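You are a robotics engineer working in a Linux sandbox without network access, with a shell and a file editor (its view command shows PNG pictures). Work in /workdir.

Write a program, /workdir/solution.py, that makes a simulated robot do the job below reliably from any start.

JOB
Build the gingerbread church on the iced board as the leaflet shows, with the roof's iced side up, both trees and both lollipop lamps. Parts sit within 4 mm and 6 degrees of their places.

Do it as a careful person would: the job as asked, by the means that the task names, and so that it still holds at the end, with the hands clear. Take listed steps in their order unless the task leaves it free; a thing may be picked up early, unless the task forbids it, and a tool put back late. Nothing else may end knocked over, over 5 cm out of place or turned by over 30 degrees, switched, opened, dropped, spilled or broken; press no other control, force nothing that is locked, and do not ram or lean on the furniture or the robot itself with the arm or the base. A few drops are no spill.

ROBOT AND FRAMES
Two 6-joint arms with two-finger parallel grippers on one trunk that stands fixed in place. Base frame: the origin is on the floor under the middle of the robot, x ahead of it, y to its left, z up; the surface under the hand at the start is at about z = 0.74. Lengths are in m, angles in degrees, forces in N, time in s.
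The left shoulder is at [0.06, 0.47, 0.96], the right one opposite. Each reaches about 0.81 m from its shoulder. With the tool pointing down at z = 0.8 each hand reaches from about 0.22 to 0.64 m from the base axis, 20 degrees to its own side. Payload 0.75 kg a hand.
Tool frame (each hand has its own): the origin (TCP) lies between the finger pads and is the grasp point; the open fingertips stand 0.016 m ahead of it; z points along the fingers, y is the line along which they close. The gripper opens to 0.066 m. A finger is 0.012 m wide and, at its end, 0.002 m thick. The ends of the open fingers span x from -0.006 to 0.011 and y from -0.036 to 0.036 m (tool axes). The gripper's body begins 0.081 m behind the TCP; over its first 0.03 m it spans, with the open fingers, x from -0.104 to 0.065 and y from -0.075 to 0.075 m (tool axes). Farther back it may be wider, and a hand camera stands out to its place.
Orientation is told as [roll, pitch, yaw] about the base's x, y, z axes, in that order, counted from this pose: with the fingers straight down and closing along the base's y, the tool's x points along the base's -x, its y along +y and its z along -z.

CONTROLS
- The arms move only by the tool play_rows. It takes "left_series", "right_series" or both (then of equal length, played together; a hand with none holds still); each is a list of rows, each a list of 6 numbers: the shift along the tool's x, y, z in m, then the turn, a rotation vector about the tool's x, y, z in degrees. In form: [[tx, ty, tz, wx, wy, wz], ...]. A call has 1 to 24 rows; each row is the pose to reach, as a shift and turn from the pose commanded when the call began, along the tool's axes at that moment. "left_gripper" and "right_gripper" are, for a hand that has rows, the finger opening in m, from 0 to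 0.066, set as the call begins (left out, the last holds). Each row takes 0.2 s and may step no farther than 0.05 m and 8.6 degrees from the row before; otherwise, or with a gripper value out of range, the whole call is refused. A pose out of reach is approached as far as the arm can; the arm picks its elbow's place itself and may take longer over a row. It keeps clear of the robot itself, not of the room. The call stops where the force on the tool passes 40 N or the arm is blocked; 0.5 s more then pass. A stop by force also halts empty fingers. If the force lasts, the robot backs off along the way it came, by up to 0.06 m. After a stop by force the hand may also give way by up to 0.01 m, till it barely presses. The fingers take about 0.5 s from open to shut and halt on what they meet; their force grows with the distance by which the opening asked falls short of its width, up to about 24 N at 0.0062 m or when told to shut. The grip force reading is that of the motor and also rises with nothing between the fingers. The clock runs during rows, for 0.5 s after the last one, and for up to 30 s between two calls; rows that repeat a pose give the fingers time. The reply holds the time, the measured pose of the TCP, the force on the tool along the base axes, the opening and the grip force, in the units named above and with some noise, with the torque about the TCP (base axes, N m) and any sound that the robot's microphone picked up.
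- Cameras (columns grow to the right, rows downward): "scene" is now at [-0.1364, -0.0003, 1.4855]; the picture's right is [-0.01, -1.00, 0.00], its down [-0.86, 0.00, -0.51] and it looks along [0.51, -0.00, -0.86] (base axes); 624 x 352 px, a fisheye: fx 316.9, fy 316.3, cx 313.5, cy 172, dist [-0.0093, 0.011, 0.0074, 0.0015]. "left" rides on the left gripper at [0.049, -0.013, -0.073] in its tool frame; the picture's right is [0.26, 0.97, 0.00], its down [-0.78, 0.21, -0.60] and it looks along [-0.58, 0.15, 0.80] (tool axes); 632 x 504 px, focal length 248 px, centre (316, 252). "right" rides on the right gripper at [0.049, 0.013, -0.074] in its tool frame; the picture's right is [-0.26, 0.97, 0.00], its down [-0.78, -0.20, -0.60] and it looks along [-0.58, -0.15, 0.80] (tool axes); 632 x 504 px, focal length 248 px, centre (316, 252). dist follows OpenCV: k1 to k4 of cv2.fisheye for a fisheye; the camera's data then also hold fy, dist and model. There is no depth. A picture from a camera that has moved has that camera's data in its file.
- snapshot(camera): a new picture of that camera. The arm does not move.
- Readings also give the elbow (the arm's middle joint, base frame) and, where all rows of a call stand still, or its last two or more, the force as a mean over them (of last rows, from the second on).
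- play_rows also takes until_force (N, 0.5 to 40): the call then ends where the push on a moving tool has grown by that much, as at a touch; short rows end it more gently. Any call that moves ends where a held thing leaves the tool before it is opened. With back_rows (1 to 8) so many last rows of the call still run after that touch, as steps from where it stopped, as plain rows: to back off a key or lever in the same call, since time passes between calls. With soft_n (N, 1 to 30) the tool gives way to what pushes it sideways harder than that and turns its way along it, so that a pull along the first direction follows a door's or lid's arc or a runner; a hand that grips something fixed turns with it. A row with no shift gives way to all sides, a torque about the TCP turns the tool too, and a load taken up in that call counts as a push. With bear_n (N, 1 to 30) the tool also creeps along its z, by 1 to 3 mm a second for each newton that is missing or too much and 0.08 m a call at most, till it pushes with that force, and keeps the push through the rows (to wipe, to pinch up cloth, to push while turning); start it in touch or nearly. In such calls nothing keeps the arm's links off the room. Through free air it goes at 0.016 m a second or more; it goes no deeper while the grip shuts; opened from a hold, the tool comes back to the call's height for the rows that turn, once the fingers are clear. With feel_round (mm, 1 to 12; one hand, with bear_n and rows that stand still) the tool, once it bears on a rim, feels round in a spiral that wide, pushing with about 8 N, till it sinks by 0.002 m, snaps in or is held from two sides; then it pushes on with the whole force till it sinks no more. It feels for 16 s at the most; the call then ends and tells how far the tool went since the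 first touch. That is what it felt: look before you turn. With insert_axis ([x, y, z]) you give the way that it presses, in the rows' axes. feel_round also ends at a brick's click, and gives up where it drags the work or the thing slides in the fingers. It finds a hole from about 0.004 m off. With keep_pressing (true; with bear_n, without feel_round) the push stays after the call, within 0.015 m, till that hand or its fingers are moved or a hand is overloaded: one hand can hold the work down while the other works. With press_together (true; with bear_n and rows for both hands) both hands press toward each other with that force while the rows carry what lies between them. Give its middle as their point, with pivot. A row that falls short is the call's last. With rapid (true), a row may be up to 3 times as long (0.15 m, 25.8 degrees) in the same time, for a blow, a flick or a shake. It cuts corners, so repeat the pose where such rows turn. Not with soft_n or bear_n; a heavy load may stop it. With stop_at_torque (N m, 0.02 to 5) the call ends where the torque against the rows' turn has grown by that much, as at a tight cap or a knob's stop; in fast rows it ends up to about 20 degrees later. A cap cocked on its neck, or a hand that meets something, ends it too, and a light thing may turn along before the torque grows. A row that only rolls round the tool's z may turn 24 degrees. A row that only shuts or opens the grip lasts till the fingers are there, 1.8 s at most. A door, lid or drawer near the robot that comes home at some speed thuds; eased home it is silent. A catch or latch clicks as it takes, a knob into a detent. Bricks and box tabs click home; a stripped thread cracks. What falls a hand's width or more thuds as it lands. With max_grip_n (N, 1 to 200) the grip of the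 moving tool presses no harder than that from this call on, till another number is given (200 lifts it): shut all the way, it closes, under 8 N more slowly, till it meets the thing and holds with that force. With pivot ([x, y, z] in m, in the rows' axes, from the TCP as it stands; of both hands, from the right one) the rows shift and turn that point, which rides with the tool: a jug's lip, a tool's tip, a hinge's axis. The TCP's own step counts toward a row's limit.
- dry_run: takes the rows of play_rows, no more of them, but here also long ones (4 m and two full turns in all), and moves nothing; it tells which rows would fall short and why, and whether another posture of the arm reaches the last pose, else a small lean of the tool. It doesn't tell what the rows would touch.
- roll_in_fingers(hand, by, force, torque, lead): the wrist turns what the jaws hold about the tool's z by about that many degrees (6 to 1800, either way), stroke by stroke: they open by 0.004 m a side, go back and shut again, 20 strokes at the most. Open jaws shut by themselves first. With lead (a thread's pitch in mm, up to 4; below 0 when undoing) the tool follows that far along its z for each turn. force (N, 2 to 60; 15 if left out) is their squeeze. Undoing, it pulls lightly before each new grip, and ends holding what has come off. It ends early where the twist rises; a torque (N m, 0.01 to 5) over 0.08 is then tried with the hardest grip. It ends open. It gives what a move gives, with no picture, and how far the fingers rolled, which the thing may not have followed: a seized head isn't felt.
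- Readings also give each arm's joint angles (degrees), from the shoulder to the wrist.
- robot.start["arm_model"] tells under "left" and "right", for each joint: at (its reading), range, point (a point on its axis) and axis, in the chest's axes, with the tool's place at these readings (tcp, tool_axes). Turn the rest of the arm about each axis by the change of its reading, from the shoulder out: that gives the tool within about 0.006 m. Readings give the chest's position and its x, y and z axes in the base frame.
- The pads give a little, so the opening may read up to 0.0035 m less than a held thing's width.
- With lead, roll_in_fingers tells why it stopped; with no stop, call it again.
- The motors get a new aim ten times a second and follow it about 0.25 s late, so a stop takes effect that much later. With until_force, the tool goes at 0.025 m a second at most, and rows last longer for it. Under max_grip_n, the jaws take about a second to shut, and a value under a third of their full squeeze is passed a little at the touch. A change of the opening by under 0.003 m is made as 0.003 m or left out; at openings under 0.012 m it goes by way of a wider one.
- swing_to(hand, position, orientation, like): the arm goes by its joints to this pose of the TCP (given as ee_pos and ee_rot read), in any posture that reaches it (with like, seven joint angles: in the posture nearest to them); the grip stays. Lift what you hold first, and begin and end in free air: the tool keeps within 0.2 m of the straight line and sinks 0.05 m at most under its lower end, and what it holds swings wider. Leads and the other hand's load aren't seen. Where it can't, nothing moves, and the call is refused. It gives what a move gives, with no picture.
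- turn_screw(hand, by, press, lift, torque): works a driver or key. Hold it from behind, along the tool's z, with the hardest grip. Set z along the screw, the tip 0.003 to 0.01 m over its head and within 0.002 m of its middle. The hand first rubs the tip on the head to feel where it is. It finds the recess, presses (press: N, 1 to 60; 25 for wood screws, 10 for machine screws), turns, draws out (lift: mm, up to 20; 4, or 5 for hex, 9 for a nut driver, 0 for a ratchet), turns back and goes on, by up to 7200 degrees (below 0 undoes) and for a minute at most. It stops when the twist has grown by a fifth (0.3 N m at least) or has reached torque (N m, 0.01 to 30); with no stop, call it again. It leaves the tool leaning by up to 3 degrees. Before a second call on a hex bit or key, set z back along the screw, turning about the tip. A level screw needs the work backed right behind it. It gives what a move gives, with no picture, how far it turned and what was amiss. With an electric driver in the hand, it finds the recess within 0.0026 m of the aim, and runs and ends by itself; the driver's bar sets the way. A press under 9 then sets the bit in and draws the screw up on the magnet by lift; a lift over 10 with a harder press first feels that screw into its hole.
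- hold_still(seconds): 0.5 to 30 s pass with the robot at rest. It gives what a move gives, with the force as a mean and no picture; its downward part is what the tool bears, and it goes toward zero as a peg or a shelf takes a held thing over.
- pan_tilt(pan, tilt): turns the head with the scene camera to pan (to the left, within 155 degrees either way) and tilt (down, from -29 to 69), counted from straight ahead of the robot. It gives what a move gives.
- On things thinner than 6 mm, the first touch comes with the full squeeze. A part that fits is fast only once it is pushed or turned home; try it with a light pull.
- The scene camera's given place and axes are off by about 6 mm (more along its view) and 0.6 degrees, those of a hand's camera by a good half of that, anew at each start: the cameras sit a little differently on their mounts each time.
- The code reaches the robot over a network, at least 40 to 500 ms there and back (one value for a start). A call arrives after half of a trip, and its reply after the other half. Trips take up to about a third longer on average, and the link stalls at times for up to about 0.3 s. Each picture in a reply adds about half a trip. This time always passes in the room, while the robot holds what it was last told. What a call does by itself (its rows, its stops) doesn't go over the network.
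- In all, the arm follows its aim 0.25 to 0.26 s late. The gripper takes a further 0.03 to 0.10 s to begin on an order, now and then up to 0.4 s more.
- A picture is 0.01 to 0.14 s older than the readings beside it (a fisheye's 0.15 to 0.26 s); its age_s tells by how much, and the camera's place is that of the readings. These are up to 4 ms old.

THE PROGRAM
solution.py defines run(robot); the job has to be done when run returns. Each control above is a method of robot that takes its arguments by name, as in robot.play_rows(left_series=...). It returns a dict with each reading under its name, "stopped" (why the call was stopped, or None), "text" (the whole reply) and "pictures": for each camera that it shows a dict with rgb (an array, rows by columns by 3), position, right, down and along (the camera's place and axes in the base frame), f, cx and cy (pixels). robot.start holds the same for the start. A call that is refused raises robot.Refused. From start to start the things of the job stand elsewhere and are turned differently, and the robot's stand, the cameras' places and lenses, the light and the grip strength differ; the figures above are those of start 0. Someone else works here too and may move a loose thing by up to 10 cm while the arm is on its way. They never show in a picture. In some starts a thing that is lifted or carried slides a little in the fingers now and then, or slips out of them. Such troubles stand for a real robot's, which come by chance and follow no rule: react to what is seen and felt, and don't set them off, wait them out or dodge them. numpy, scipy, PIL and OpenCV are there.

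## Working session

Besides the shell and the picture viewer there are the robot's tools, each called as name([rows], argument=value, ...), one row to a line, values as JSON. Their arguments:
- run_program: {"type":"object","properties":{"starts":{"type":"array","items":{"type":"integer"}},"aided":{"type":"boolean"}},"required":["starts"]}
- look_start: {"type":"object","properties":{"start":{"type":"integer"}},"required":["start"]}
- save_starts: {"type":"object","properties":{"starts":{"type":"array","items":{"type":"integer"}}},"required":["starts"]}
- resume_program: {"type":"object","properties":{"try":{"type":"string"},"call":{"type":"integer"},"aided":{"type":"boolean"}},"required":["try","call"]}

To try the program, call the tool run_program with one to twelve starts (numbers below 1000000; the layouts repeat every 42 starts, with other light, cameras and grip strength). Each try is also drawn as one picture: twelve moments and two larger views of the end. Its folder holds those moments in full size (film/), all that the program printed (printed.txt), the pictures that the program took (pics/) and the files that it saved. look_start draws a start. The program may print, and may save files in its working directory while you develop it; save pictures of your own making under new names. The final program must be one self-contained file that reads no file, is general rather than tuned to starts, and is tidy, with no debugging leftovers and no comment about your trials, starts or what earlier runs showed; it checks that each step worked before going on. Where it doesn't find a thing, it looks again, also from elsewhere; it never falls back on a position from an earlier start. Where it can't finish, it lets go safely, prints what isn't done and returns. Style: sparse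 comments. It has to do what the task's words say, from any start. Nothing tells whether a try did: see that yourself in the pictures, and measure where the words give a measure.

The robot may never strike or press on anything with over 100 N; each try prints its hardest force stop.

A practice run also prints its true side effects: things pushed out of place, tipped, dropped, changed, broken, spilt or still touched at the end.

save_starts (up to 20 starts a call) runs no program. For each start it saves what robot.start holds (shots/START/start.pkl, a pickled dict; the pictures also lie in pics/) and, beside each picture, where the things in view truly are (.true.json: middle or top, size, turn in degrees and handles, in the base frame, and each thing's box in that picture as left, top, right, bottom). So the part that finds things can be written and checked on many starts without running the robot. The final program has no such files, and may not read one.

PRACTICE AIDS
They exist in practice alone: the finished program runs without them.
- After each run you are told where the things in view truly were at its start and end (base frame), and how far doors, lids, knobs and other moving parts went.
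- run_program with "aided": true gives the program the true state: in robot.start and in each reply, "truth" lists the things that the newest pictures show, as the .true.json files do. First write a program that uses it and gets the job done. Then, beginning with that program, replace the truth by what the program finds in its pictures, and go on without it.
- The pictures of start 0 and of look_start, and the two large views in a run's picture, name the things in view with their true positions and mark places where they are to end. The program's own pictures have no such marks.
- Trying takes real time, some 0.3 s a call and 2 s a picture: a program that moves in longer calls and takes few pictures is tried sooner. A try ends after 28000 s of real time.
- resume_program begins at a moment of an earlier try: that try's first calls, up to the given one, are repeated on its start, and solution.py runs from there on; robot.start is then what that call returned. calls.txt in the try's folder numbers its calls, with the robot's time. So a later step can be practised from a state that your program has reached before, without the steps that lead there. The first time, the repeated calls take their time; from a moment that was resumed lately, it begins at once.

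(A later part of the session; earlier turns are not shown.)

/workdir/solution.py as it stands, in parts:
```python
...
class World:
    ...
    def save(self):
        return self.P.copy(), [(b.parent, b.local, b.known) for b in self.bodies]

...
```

run_program(starts=[276,277,278,279,280,281,282,314])

```text
start 276: the program ran to its end; ended at 3074 s after 1051 calls; force stops 0; side effects: none; picture: runs/080_start276/film.png
truly, at the start (base frame, m): iced cake board middle [0.455, 0.08, 0.751], turned -90.0 degrees; gingerbread gable middle [0.51, 0.48, 0.804], turned 0.0 degrees; nave wall middle [0.51, 0.346, 0.781], turned 0.0 degrees; roof panel middle [0.34, 0.48, 0.785], turned 0.0 degrees; tower wall middle [0.559, -0.119, 0.81], turned 2.0 degrees; tower wall middle [0.565, -0.253, 0.81], turned 2.0 degrees; cookie tree half middle [0.444, -0.124, 0.779], turned 2.0 degrees; cookie tree half middle [0.45, -0.258, 0.785], turned 2.0 degrees; lollipop middle [0.394, 0.282, 0.757], turned 125.0 degrees; gingerbread gable middle [0.51, 0.414, 0.804], turned 0.0 degrees; nave wall middle [0.51, 0.28, 0.781], turned 0.0 degrees; roof panel middle [0.34, 0.414, 0.785], turned 0.0 degrees; tower wall middle [0.562, -0.185, 0.81], turned 2.0 degrees; tower wall middle [0.567, -0.319, 0.81], turned 2.0 degrees; cookie tree half middle [0.447, -0.19, 0.779], turned 2.0 degrees; cookie tree half middle [0.452, -0.324, 0.785], turned 2.0 degrees
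truly, at the end (base frame, m): iced cake board middle [0.355, 0.08, 0.751], turned -90.0 degrees; gingerbread gable middle [0.385, -0.021, 0.806], turned 180.0 degrees; nave wall middle [0.346, 0.035, 0.783], turned -90.0 degrees; roof panel middle [0.355, 0.034, 0.836], turned -90.0 degrees; tower wall middle [0.386, 0.134, 0.812], turned -180.0 degrees; tower wall middle [0.405, 0.154, 0.812], turned 90.0 degrees; cookie tree half middle [0.287, 0.061, 0.781], turned 90.0 degrees; cookie tree half middle [0.288, 0.061, 0.787], turned 0.0 degrees; lollipop middle [0.288, 0.133, 0.784], turned 149.0 degrees; gingerbread gable middle [0.385, 0.089, 0.806], turned 0.0 degrees; roof panel middle [0.414, 0.034, 0.836], turned 90.0 degrees; tower wall middle [0.387, 0.174, 0.812], turned 179.0 degrees; tower wall middle [0.368, 0.153, 0.812], turned 90.0 degrees; cookie tree half middle [0.286, -0.018, 0.781], turned -90.0 degrees; cookie tree half middle [0.286, -0.019, 0.787], turned 0.0 degrees; lollipop middle [0.289, 0.189, 0.784], turned -47.0 degrees

start 277: the program ran to its end; ended at 2570 s after 1019 calls; force stops 0; side effects: none; picture: runs/080_start277/film.png
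truly, at the start (base frame, m): iced cake board middle [0.392, 0.025, 0.751], turned -94.0 degrees; gingerbread gable middle [0.46, 0.43, 0.804], turned 0.0 degrees; nave wall middle [0.46, 0.296, 0.781], turned 0.0 degrees; roof panel middle [0.29, 0.43, 0.785], turned 0.0 degrees; tower wall middle [0.487, -0.172, 0.81], turned 3.0 degrees; tower wall middle [0.494, -0.306, 0.81], turned 3.0 degrees; cookie tree half middle [0.373, -0.178, 0.779], turned 3.0 degrees; cookie tree half middle [0.379, -0.311, 0.785], turned 3.0 degrees; lollipop middle [0.347, 0.23, 0.757], turned -171.0 degrees; gingerbread gable middle [0.46, 0.364, 0.804], turned 0.0 degrees; nave wall middle [0.46, 0.23, 0.781], turned 0.0 degrees; roof panel middle [0.29, 0.364, 0.785], turned 0.0 degrees; tower wall middle [0.491, -0.238, 0.81], turned 3.0 degrees; tower wall middle [0.497, -0.372, 0.81], turned 3.0 degrees; cookie tree half middle [0.376, -0.243, 0.779], turned 3.0 degrees; cookie tree half middle [0.382, -0.377, 0.785], turned 3.0 degrees
truly, at the end (base frame, m): iced cake board middle [0.354, 0.027, 0.751], turned -94.0 degrees; gingerbread gable middle [0.376, -0.076, 0.806], turned 176.0 degrees; nave wall middle [0.341, -0.018, 0.783], turned -94.0 degrees; roof panel middle [0.351, -0.019, 0.836], turned -94.0 degrees; tower wall middle [0.389, 0.079, 0.812], turned 176.0 degrees; tower wall middle [0.411, 0.096, 0.812], turned 85.0 degrees; cookie tree half middle [0.285, 0.011, 0.781], turned 86.0 degrees; cookie tree half middle [0.286, 0.011, 0.787], turned -5.0 degrees; lollipop middle [0.29, 0.083, 0.784], turned 25.0 degrees; gingerbread gable middle [0.384, 0.034, 0.806], turned 176.0 degrees; nave wall middle [0.421, -0.023, 0.783], turned -94.0 degrees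; roof panel middle [0.41, -0.021, 0.836], turned 86.0 degrees; tower wall middle [0.392, 0.118, 0.812], turned 176.0 degrees; tower wall middle [0.372, 0.1, 0.812], turned 86.0 degrees; cookie tree half middle [0.279, -0.067, 0.781], turned -94.0 degrees; cookie tree half middle [0.279, -0.066, 0.787], turned -4.0 degrees
Trying again: a straight move is out of reach

start 278: the program ran to its end; ended at 2709 s after 1013 calls; force stops 0; side effects: none; picture: runs/080_start278/film.png
truly, at the start (base frame, m): iced cake board middle [0.474, -0.02, 0.751], turned -90.0 degrees; gingerbread gable middle [0.51, 0.38, 0.804], turned 0.0 degrees; nave wall middle [0.51, 0.246, 0.781], turned 0.0 degrees; roof panel middle [0.34, 0.38, 0.785], turned 0.0 degrees; tower wall middle [0.54, -0.213, 0.81], turned 1.0 degrees; tower wall middle [0.544, -0.347, 0.81], turned 1.0 degrees; cookie tree half middle [0.425, -0.216, 0.779], turned 1.0 degrees; cookie tree half middle [0.429, -0.35, 0.785], turned 1.0 degrees; lollipop middle [0.296, 0.205, 0.757], turned -102.0 degrees; gingerbread gable middle [0.51, 0.314, 0.804], turned 0.0 degrees; nave wall middle [0.51, 0.18, 0.781], turned 0.0 degrees; roof panel middle [0.34, 0.314, 0.785], turned 0.0 degrees; tower wall middle [0.542, -0.279, 0.81], turned 1.0 degrees; tower wall middle [0.545, -0.413, 0.81], turned 1.0 degrees; cookie tree half middle [0.427, -0.282, 0.779], turned 1.0 degrees; cookie tree half middle [0.43, -0.416, 0.785], turned 1.0 degrees
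truly, at the end (base frame, m): iced cake board middle [0.356, -0.018, 0.751], turned -88.0 degrees; gingerbread gable middle [0.389, -0.117, 0.806], turned 2.0 degrees; nave wall middle [0.347, -0.064, 0.783], turned -88.0 degrees; roof panel middle [0.357, -0.063, 0.836], turned -88.0 degrees; tower wall middle [0.384, 0.037, 0.812], turned 1.0 degrees; cookie tree half middle [0.289, -0.041, 0.781], turned -88.0 degrees; cookie tree half middle [0.288, -0.042, 0.787], turned 1.0 degrees; lollipop middle [0.286, 0.031, 0.784], turned 105.0 degrees; gingerbread gable middle [0.385, -0.007, 0.806], turned 2.0 degrees; nave wall middle [0.426, -0.061, 0.783], turned -88.0 degrees; roof panel middle [0.416, -0.061, 0.836], turned 92.0 degrees; tower wall middle [0.383, 0.077, 0.812], turned 1.0 degrees; tower wall middle [0.363, 0.056, 0.812], turned 92.0 degrees; cookie tree half middle [0.291, -0.119, 0.781], turned -88.0 degrees; cookie tree half middle [0.292, -0.119, 0.787], turned 2.0 degrees; lollipop middle [0.285, 0.089, 0.784], turned -15.0 degrees

start 279: the program ran to its end; ended at 2541 s after 1009 calls; force stops 0; side effects: none; picture: runs/080_start279/film.png
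truly, at the start (base frame, m): iced cake board middle [0.46, 0.077, 0.751], turned 173.0 degrees; gingerbread gable middle [0.56, 0.48, 0.804], turned 0.0 degrees; nave wall middle [0.56, 0.346, 0.781], turned 0.0 degrees; roof panel middle [0.39, 0.48, 0.785], turned 0.0 degrees; tower wall middle [0.596, -0.126, 0.81], turned 0.0 degrees; tower wall middle [0.595, -0.26, 0.81], turned 0.0 degrees; cookie tree half middle [0.481, -0.125, 0.779], turned 0.0 degrees; cookie tree half middle [0.48, -0.259, 0.785], turned 0.0 degrees; lollipop middle [0.368, 0.272, 0.757], turned 115.0 degrees; gingerbread gable middle [0.56, 0.414, 0.804], turned 0.0 degrees; nave wall middle [0.56, 0.28, 0.781], turned 0.0 degrees; roof panel middle [0.39, 0.414, 0.785], turned 0.0 degrees; tower wall middle [0.595, -0.192, 0.81], turned 0.0 degrees; tower wall middle [0.595, -0.326, 0.81], turned 0.0 degrees; cookie tree half middle [0.48, -0.191, 0.779], turned 0.0 degrees; cookie tree half middle [0.48, -0.325, 0.785], turned 0.0 degrees
truly, at the end (base frame, m): iced cake board middle [0.425, 0.078, 0.751], turned 175.0 degrees; gingerbread gable middle [0.322, 0.058, 0.806], turned -95.0 degrees; roof panel middle [0.38, 0.082, 0.836], turned 175.0 degrees; tower wall middle [0.477, 0.044, 0.812], turned 84.0 degrees; tower wall middle [0.495, 0.021, 0.812], turned 175.0 degrees; cookie tree half middle [0.411, 0.148, 0.781], turned 174.0 degrees; cookie tree half middle [0.41, 0.148, 0.787], turned 84.0 degrees; lollipop middle [0.483, 0.141, 0.784], turned 11.0 degrees; gingerbread gable middle [0.432, 0.048, 0.806], turned -95.0 degrees; roof panel middle [0.374, 0.023, 0.836], turned -5.0 degrees; tower wall middle [0.516, 0.04, 0.812], turned 84.0 degrees; tower wall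 middle [0.499, 0.06, 0.812], turned 174.0 degrees; cookie tree half middle [0.333, 0.156, 0.781], turned 174.0 degrees; cookie tree half middle [0.334, 0.156, 0.787], turned 84.0 degrees; lollipop middle [0.541, 0.136, 0.784], turned -7.0 degrees; peppermint stick middle [0.378, 0.053, 0.868], turned -5.0 degrees

start 280: the program ran to its end; ended at 2738 s after 1070 calls; force stops 0; side effects: none; picture: runs/080_start280/film.png
truly, at the start (base frame, m): iced cake board middle [0.489, 0.032, 0.751], turned -88.0 degrees; gingerbread gable middle [0.51, 0.43, 0.804], turned 0.0 degrees; nave wall middle [0.51, 0.296, 0.781], turned 0.0 degrees; roof panel middle [0.34, 0.43, 0.785], turned 0.0 degrees; tower wall middle [0.534, -0.166, 0.81], turned 2.0 degrees; tower wall middle [0.54, -0.299, 0.81], turned 2.0 degrees; cookie tree half middle [0.419, -0.17, 0.779], turned 2.0 degrees; cookie tree half middle [0.425, -0.304, 0.785], turned 2.0 degrees; lollipop middle [0.298, 0.191, 0.751], turned 145.0 degrees; gingerbread gable middle [0.51, 0.364, 0.804], turned 0.0 degrees; nave wall middle [0.51, 0.23, 0.781], turned 0.0 degrees; roof panel middle [0.34, 0.364, 0.785], turned 0.0 degrees; tower wall middle [0.537, -0.232, 0.81], turned 2.0 degrees; tower wall middle [0.543, -0.365, 0.81], turned 2.0 degrees; cookie tree half middle [0.422, -0.236, 0.779], turned 2.0 degrees; cookie tree half middle [0.428, -0.37, 0.785], turned 2.0 degrees
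truly, at the end (base frame, m): iced cake board middle [0.368, 0.044, 0.751], turned -80.0 degrees; gingerbread gable middle [0.415, -0.05, 0.806], turned 10.0 degrees; nave wall middle [0.366, -0.002, 0.783], turned -81.0 degrees; roof panel middle [0.377, 0.0, 0.836], turned -80.0 degrees; tower wall middle [0.388, 0.103, 0.812], turned 9.0 degrees; tower wall middle [0.406, 0.125, 0.812], turned 100.0 degrees; cookie tree half middle [0.304, 0.013, 0.781], turned 100.0 degrees; cookie tree half middle [0.304, 0.013, 0.787], turned -170.0 degrees; lollipop middle [0.284, 0.142, 0.784], turned -21.0 degrees; gingerbread gable middle [0.396, 0.059, 0.806], turned 10.0 degrees; nave wall middle [0.445, 0.012, 0.783], turned -80.0 degrees; roof panel middle [0.435, 0.01, 0.836], turned 100.0 degrees; tower wall middle [0.382, 0.143, 0.812], turned 9.0 degrees; tower wall middle [0.365, 0.12, 0.812], turned 100.0 degrees; cookie tree half middle [0.317, -0.064, 0.781], turned -80.0 degrees; cookie tree half middle [0.318, -0.064, 0.787], turned 10.0 degrees

start 281: the program ran to its end; ended at 2505 s after 994 calls; force stops 0; side effects: none; picture: runs/080_start281/film.png
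truly, at the start (base frame, m): iced cake board middle [0.547, 0.028, 0.751], turned -90.0 degrees; gingerbread gable middle [0.56, 0.43, 0.804], turned 0.0 degrees; nave wall middle [0.56, 0.296, 0.781], turned 0.0 degrees; roof panel middle [0.39, 0.43, 0.785], turned 0.0 degrees; tower wall middle [0.582, -0.173, 0.81], turned 3.0 degrees; tower wall middle [0.59, -0.307, 0.81], turned 3.0 degrees; cookie tree half middle [0.468, -0.179, 0.779], turned 3.0 degrees; cookie tree half middle [0.475, -0.313, 0.785], turned 3.0 degrees; gingerbread gable middle [0.56, 0.364, 0.804], turned 0.0 degrees; nave wall middle [0.56, 0.23, 0.781], turned 0.0 degrees; roof panel middle [0.39, 0.364, 0.785], turned 0.0 degrees; tower wall middle [0.586, -0.239, 0.81], turned 3.0 degrees; tower wall middle [0.593, -0.372, 0.81], turned 3.0 degrees; cookie tree half middle [0.471, -0.245, 0.779], turned 3.0 degrees; cookie tree half middle [0.478, -0.378, 0.785], turned 3.0 degrees; lollipop middle [0.417, 0.21, 0.757], turned 121.0 degrees
truly, at the end (base frame, m): iced cake board middle [0.391, 0.033, 0.751], turned -88.0 degrees; gingerbread gable middle [0.424, -0.066, 0.806], turned -177.0 degrees; nave wall middle [0.382, -0.012, 0.783], turned -88.0 degrees; roof panel middle [0.392, -0.014, 0.836], turned -87.0 degrees; tower wall middle [0.418, 0.089, 0.812], turned 2.0 degrees; tower wall middle [0.436, 0.11, 0.812], turned 93.0 degrees; cookie tree half middle [0.323, 0.009, 0.781], turned 93.0 degrees; cookie tree half middle [0.323, 0.009, 0.787], turned -177.0 degrees; lollipop middle [0.32, 0.139, 0.784], turned 17.0 degrees; gingerbread gable middle [0.42, 0.044, 0.806], turned -177.0 degrees; nave wall middle [0.462, -0.008, 0.783], turned -88.0 degrees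; roof panel middle [0.452, -0.009, 0.836], turned 93.0 degrees; tower wall middle [0.416, 0.129, 0.812], turned 2.0 degrees; tower wall middle [0.397, 0.108, 0.812], turned -87.0 degrees; cookie tree half middle [0.327, -0.068, 0.781], turned 92.0 degrees; cookie tree half middle [0.326, -0.069, 0.787], turned 4.0 degrees

start 282: the program ran to its end; ended at 3319 s after 1283 calls; force stops 0; side effects: none; picture: runs/080_start282/film.png
truly, at the start (base frame, m): iced cake board middle [0.405, 0.08, 0.751], turned -90.0 degrees; gingerbread gable middle [0.46, 0.48, 0.804], turned 0.0 degrees; nave wall middle [0.46, 0.346, 0.781], turned 0.0 degrees; roof panel middle [0.29, 0.48, 0.785], turned 0.0 degrees; tower wall middle [0.481, -0.111, 0.81], turned 7.0 degrees; tower wall middle [0.497, -0.245, 0.81], turned 7.0 degrees; cookie tree half middle [0.367, -0.125, 0.779], turned 7.0 degrees; cookie tree half middle [0.383, -0.258, 0.785], turned 7.0 degrees; lollipop middle [0.287, 0.284, 0.754], turned -142.0 degrees; gingerbread gable middle [0.46, 0.414, 0.804], turned 0.0 degrees; nave wall middle [0.46, 0.28, 0.781], turned 0.0 degrees; roof panel middle [0.29, 0.414, 0.785], turned 0.0 degrees; tower wall middle [0.489, -0.177, 0.81], turned 7.0 degrees; tower wall middle [0.505, -0.31, 0.81], turned 7.0 degrees; cookie tree half middle [0.375, -0.191, 0.779], turned 7.0 degrees; cookie tree half middle [0.391, -0.324, 0.785], turned 7.0 degrees
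truly, at the end (base frame, m): iced cake board middle [0.351, 0.082, 0.751], turned -90.0 degrees; gingerbread gable middle [0.38, -0.019, 0.806], turned 180.0 degrees; nave wall middle [0.339, 0.036, 0.783], turned -90.0 degrees; roof panel middle [0.35, 0.038, 0.836], turned -90.0 degrees; tower wall middle [0.381, 0.137, 0.812], turned 178.0 degrees; tower wall middle [0.401, 0.155, 0.812], turned 90.0 degrees; cookie tree half middle [0.283, 0.061, 0.781], turned 90.0 degrees; cookie tree half middle [0.283, 0.061, 0.787], turned -180.0 degrees; lollipop middle [0.283, 0.134, 0.784], turned -175.0 degrees; gingerbread gable middle [0.38, 0.092, 0.806], turned 0.0 degrees; roof panel middle [0.41, 0.036, 0.836], turned 90.0 degrees; tower wall middle [0.382, 0.177, 0.812], turned -2.0 degrees; tower wall middle [0.362, 0.158, 0.812], turned 90.0 degrees; cookie tree half middle [0.282, -0.017, 0.781], turned -90.0 degrees; cookie tree half middle [0.282, -0.017, 0.787], turned -2.0 degrees; lollipop middle [0.283, 0.191, 0.784], turned -44.0 degrees

start 314: the program ran to its end; ended at 2577 s after 1014 calls; force stops 0; side effects: none; picture: runs/080_start314/film.png
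truly, at the start (base frame, m): iced cake board middle [0.453, 0.106, 0.751], turned -4.0 degrees; gingerbread gable middle [0.51, 0.53, 0.804], turned 0.0 degrees; nave wall middle [0.51, 0.396, 0.781], turned 0.0 degrees; roof panel middle [0.34, 0.53, 0.785], turned 0.0 degrees; tower wall middle [0.545, -0.07, 0.81], turned 0.0 degrees; tower wall middle [0.545, -0.204, 0.81], turned 0.0 degrees; cookie tree half middle [0.43, -0.07, 0.779], turned 0.0 degrees; cookie tree half middle [0.43, -0.204, 0.785], turned 0.0 degrees; lollipop middle [0.286, 0.363, 0.757], turned 75.0 degrees; gingerbread gable middle [0.51, 0.464, 0.804], turned 0.0 degrees; nave wall middle [0.51, 0.33, 0.781], turned 0.0 degrees; roof panel middle [0.34, 0.464, 0.785], turned 0.0 degrees; tower wall middle [0.545, -0.136, 0.81], turned 0.0 degrees; tower wall middle [0.545, -0.27, 0.81], turned 0.0 degrees; cookie tree half middle [0.43, -0.136, 0.779], turned 0.0 degrees; cookie tree half middle [0.43, -0.27, 0.785], turned 0.0 degrees
truly, at the end (base frame, m): iced cake board middle [0.369, 0.108, 0.751], turned -5.0 degrees; gingerbread gable middle [0.471, 0.129, 0.806], turned 85.0 degrees; roof panel middle [0.414, 0.104, 0.836], turned -5.0 degrees; tower wall middle [0.316, 0.142, 0.812], turned 84.0 degrees; tower wall middle [0.298, 0.164, 0.812], turned -6.0 degrees; cookie tree half middle [0.383, 0.038, 0.781], turned -5.0 degrees; cookie tree half middle [0.383, 0.037, 0.787], turned 85.0 degrees; lollipop middle [0.311, 0.046, 0.784], turned 130.0 degrees; gingerbread gable middle [0.361, 0.139, 0.806], turned 85.0 degrees; roof panel middle [0.419, 0.163, 0.836], turned 175.0 degrees; tower wall middle [0.276, 0.146, 0.812], turned 84.0 degrees; tower wall middle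 [0.294, 0.123, 0.812], turned 175.0 degrees; cookie tree half middle [0.46, 0.031, 0.781], turned 175.0 degrees; cookie tree half middle [0.461, 0.031, 0.787], turned 85.0 degrees; lollipop middle [0.253, 0.049, 0.784], turned -141.0 degrees; peppermint stick middle [0.417, 0.134, 0.868], turned 175.0 degrees
```

```bash
cd /workdir; cat runs/080_start*/printed.txt; cmp solution.py runs/080_start276/solution.py && echo same; cat > tmp/chk.py <<'EOF'
import numpy as np, glob
from PIL import Image
NOM={'g':[(-10,30),(100,30)],'n':[(45,70),(45,-10)],'w':[(-55,30),(-95,30),(-75,50),(-75,10)],'t':[(20,-68),(98,-68)],'b':[(0,0)],'c':[(45,30)],'l':[(-110,-68),(-52,-68)],'r':[(45,59.6),(45,0.4)]}
D={
274:(-92,'b352,-19 g378,-120 n341,-64 r351,-64 w384,35 w406,55 t283,-37 t283,-37 l286,36 g383,-10 n419,-67 r410,-68 w386,76 w365,57 t280,-115 t280,-115'),
275:(-90,'b394,230 g423,131 n382,187 r393,185 w423,286 w441,305 t325,211 t326,210 l326,282 g423,241 r453,186 w422,326 w403,305 t327,131 t327,131 l325,339'),
276:(-90,'b355,80 g385,-21 n346,35 r355,34 w386,134 w405,154 t287,61 t288,61 l288,133 g385,89 r414,34 w387,174 w368,153 t286,-18 t286,-19 l289,189'),
277:(-94,'b354,27 g376,-76 n341,-18 r351,-19 w389,79 w411,96 t285,11 t286,11 l290,83 g384,34 n421,-23 r410,-21 w392,118 w372,100 t279,-67 t279,-66'),
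278:(-88,'b356,-18 g389,-117 n347,-64 r357,-63 w384,37 t289,-41 t288,-42 l286,31 g385,-7 n426,-61 r416,-61 w383,77 w363,56 t291,-119 t292,-119 l285,89'),
279:(175,'b425,78 g322,58 r380,82 w477,44 w495,21 t411,148 t410,148 l483,141 g432,48 r374,23 w516,40 w499,60 t333,156 t334,156 l541,136 c378,53'),
280:(-80,'b368,44 g415,-50 n366,-2 r377,0 w388,103 w406,125 t304,13 t304,13 l284,142 g396,59 n445,12 r435,10 w382,143 w365,120 t317,-64 t318,-64'),
281:(-88,'b391,33 g424,-66 n382,-12 r392,-14 w418,89 w436,110 t323,9 t323,9 l320,139 g420,44 n462,-8 r452,-9 w416,129 w397,108 t327,-68 t326,-69'),
282:(-90,'b351,82 g380,-19 n339,36 r350,38 w381,137 w401,155 t283,61 t283,61 l283,134 g380,92 r410,36 w382,177 w362,158 t282,-17 t282,-17 l283,191'),
314:(-5,'b369,108 g471,129 r414,104 w316,142 w298,164 t383,38 t383,37 l311,46 g361,139 r419,163 w276,146 w294,123 t460,31 t461,31 l253,49 c417,134')}
for s,(a,t) in D.items():
    it=[(x[0],np.array(eval(x[1:]),float)) for x in t.split()]; c=it[0][1].copy(); a=np.radians(a)
    for _ in range(3):
        R=np.array([[np.cos(a),-np.sin(a)],[np.sin(a),np.cos(a)]]); rows=[]
        for k,p in it:
            q=(p-c)@R; n=np.array(min(NOM[k],key=lambda n:np.hypot(*(q-n)))); rows.append((k,n,q-n))
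        use=[(n,e,{'b':2,'g':1,'t':.7}[k]) for k,n,e in rows if k in 'bgt']
        x=np.linalg.lstsq(np.array([np.array(r)*w for n,e,w in use for r in([1,0,-n[1]],[0,1,n[0]])]),np.array([v*w for n,e,w in use for v in e]),rcond=None)[0]; c+=R@x[:2]; a+=x[2]
    k,n,e=max(rows,key=lambda r:np.hypot(*r[2])); print(s,'worst',k,round(np.hypot(*e),1))
ims=[]
for f in sorted(glob.glob('runs/080_start*/film/11_*.png')):
    im=Image.open(f).convert('RGB'); W,H=im.size; ims.append(im.crop((int(W*.3),int(H*.3),int(W*.65),int(H*.78))).resize((480,372),Image.LANCZOS))
sheet=Image.new('RGB',(1920,744))
for k,im in enumerate(ims): sheet.paste(im,(k%4*480,k//4*372))
sheet.save('tmp/a.png')
EOF
python3 tmp/chk.py; ls runs/080_start276/pics | tail -3
```

```text
Trying again: a straight move is out of reach
same
274 worst r 1.7
275 worst n 2.6
276 worst w 2.9
277 worst w 2.7
278 worst n 1.5
279 worst w 1.4
280 worst w 1.9
281 worst l 2.0
282 worst w 1.9
314 worst w 1.8
996_right.png
998_right.json
998_right.png
```

View /workdir/tmp/a.png

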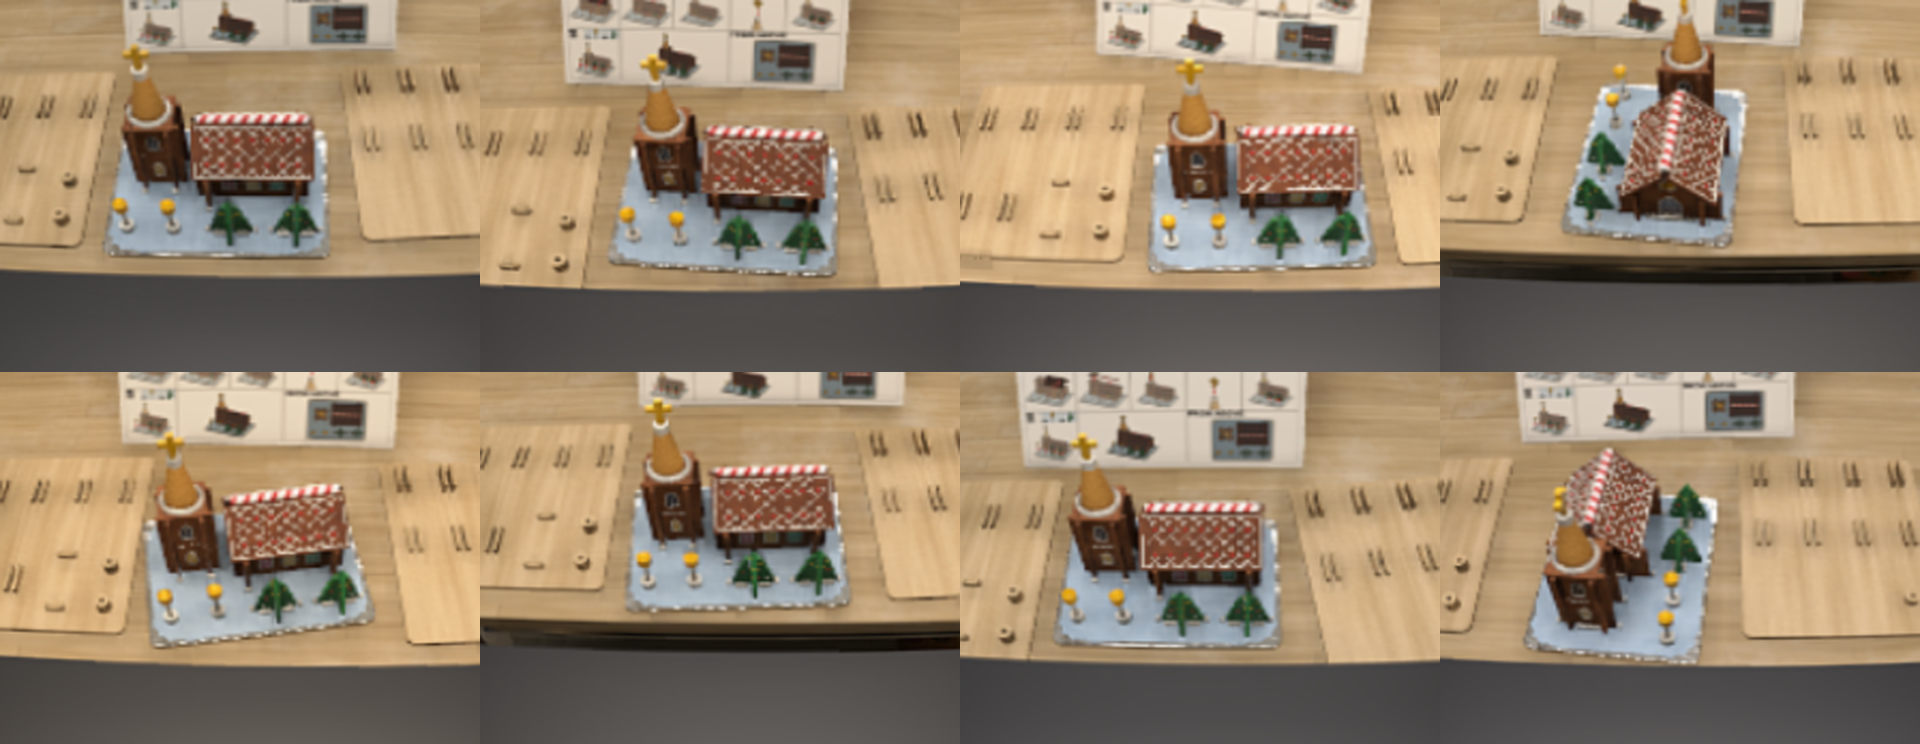

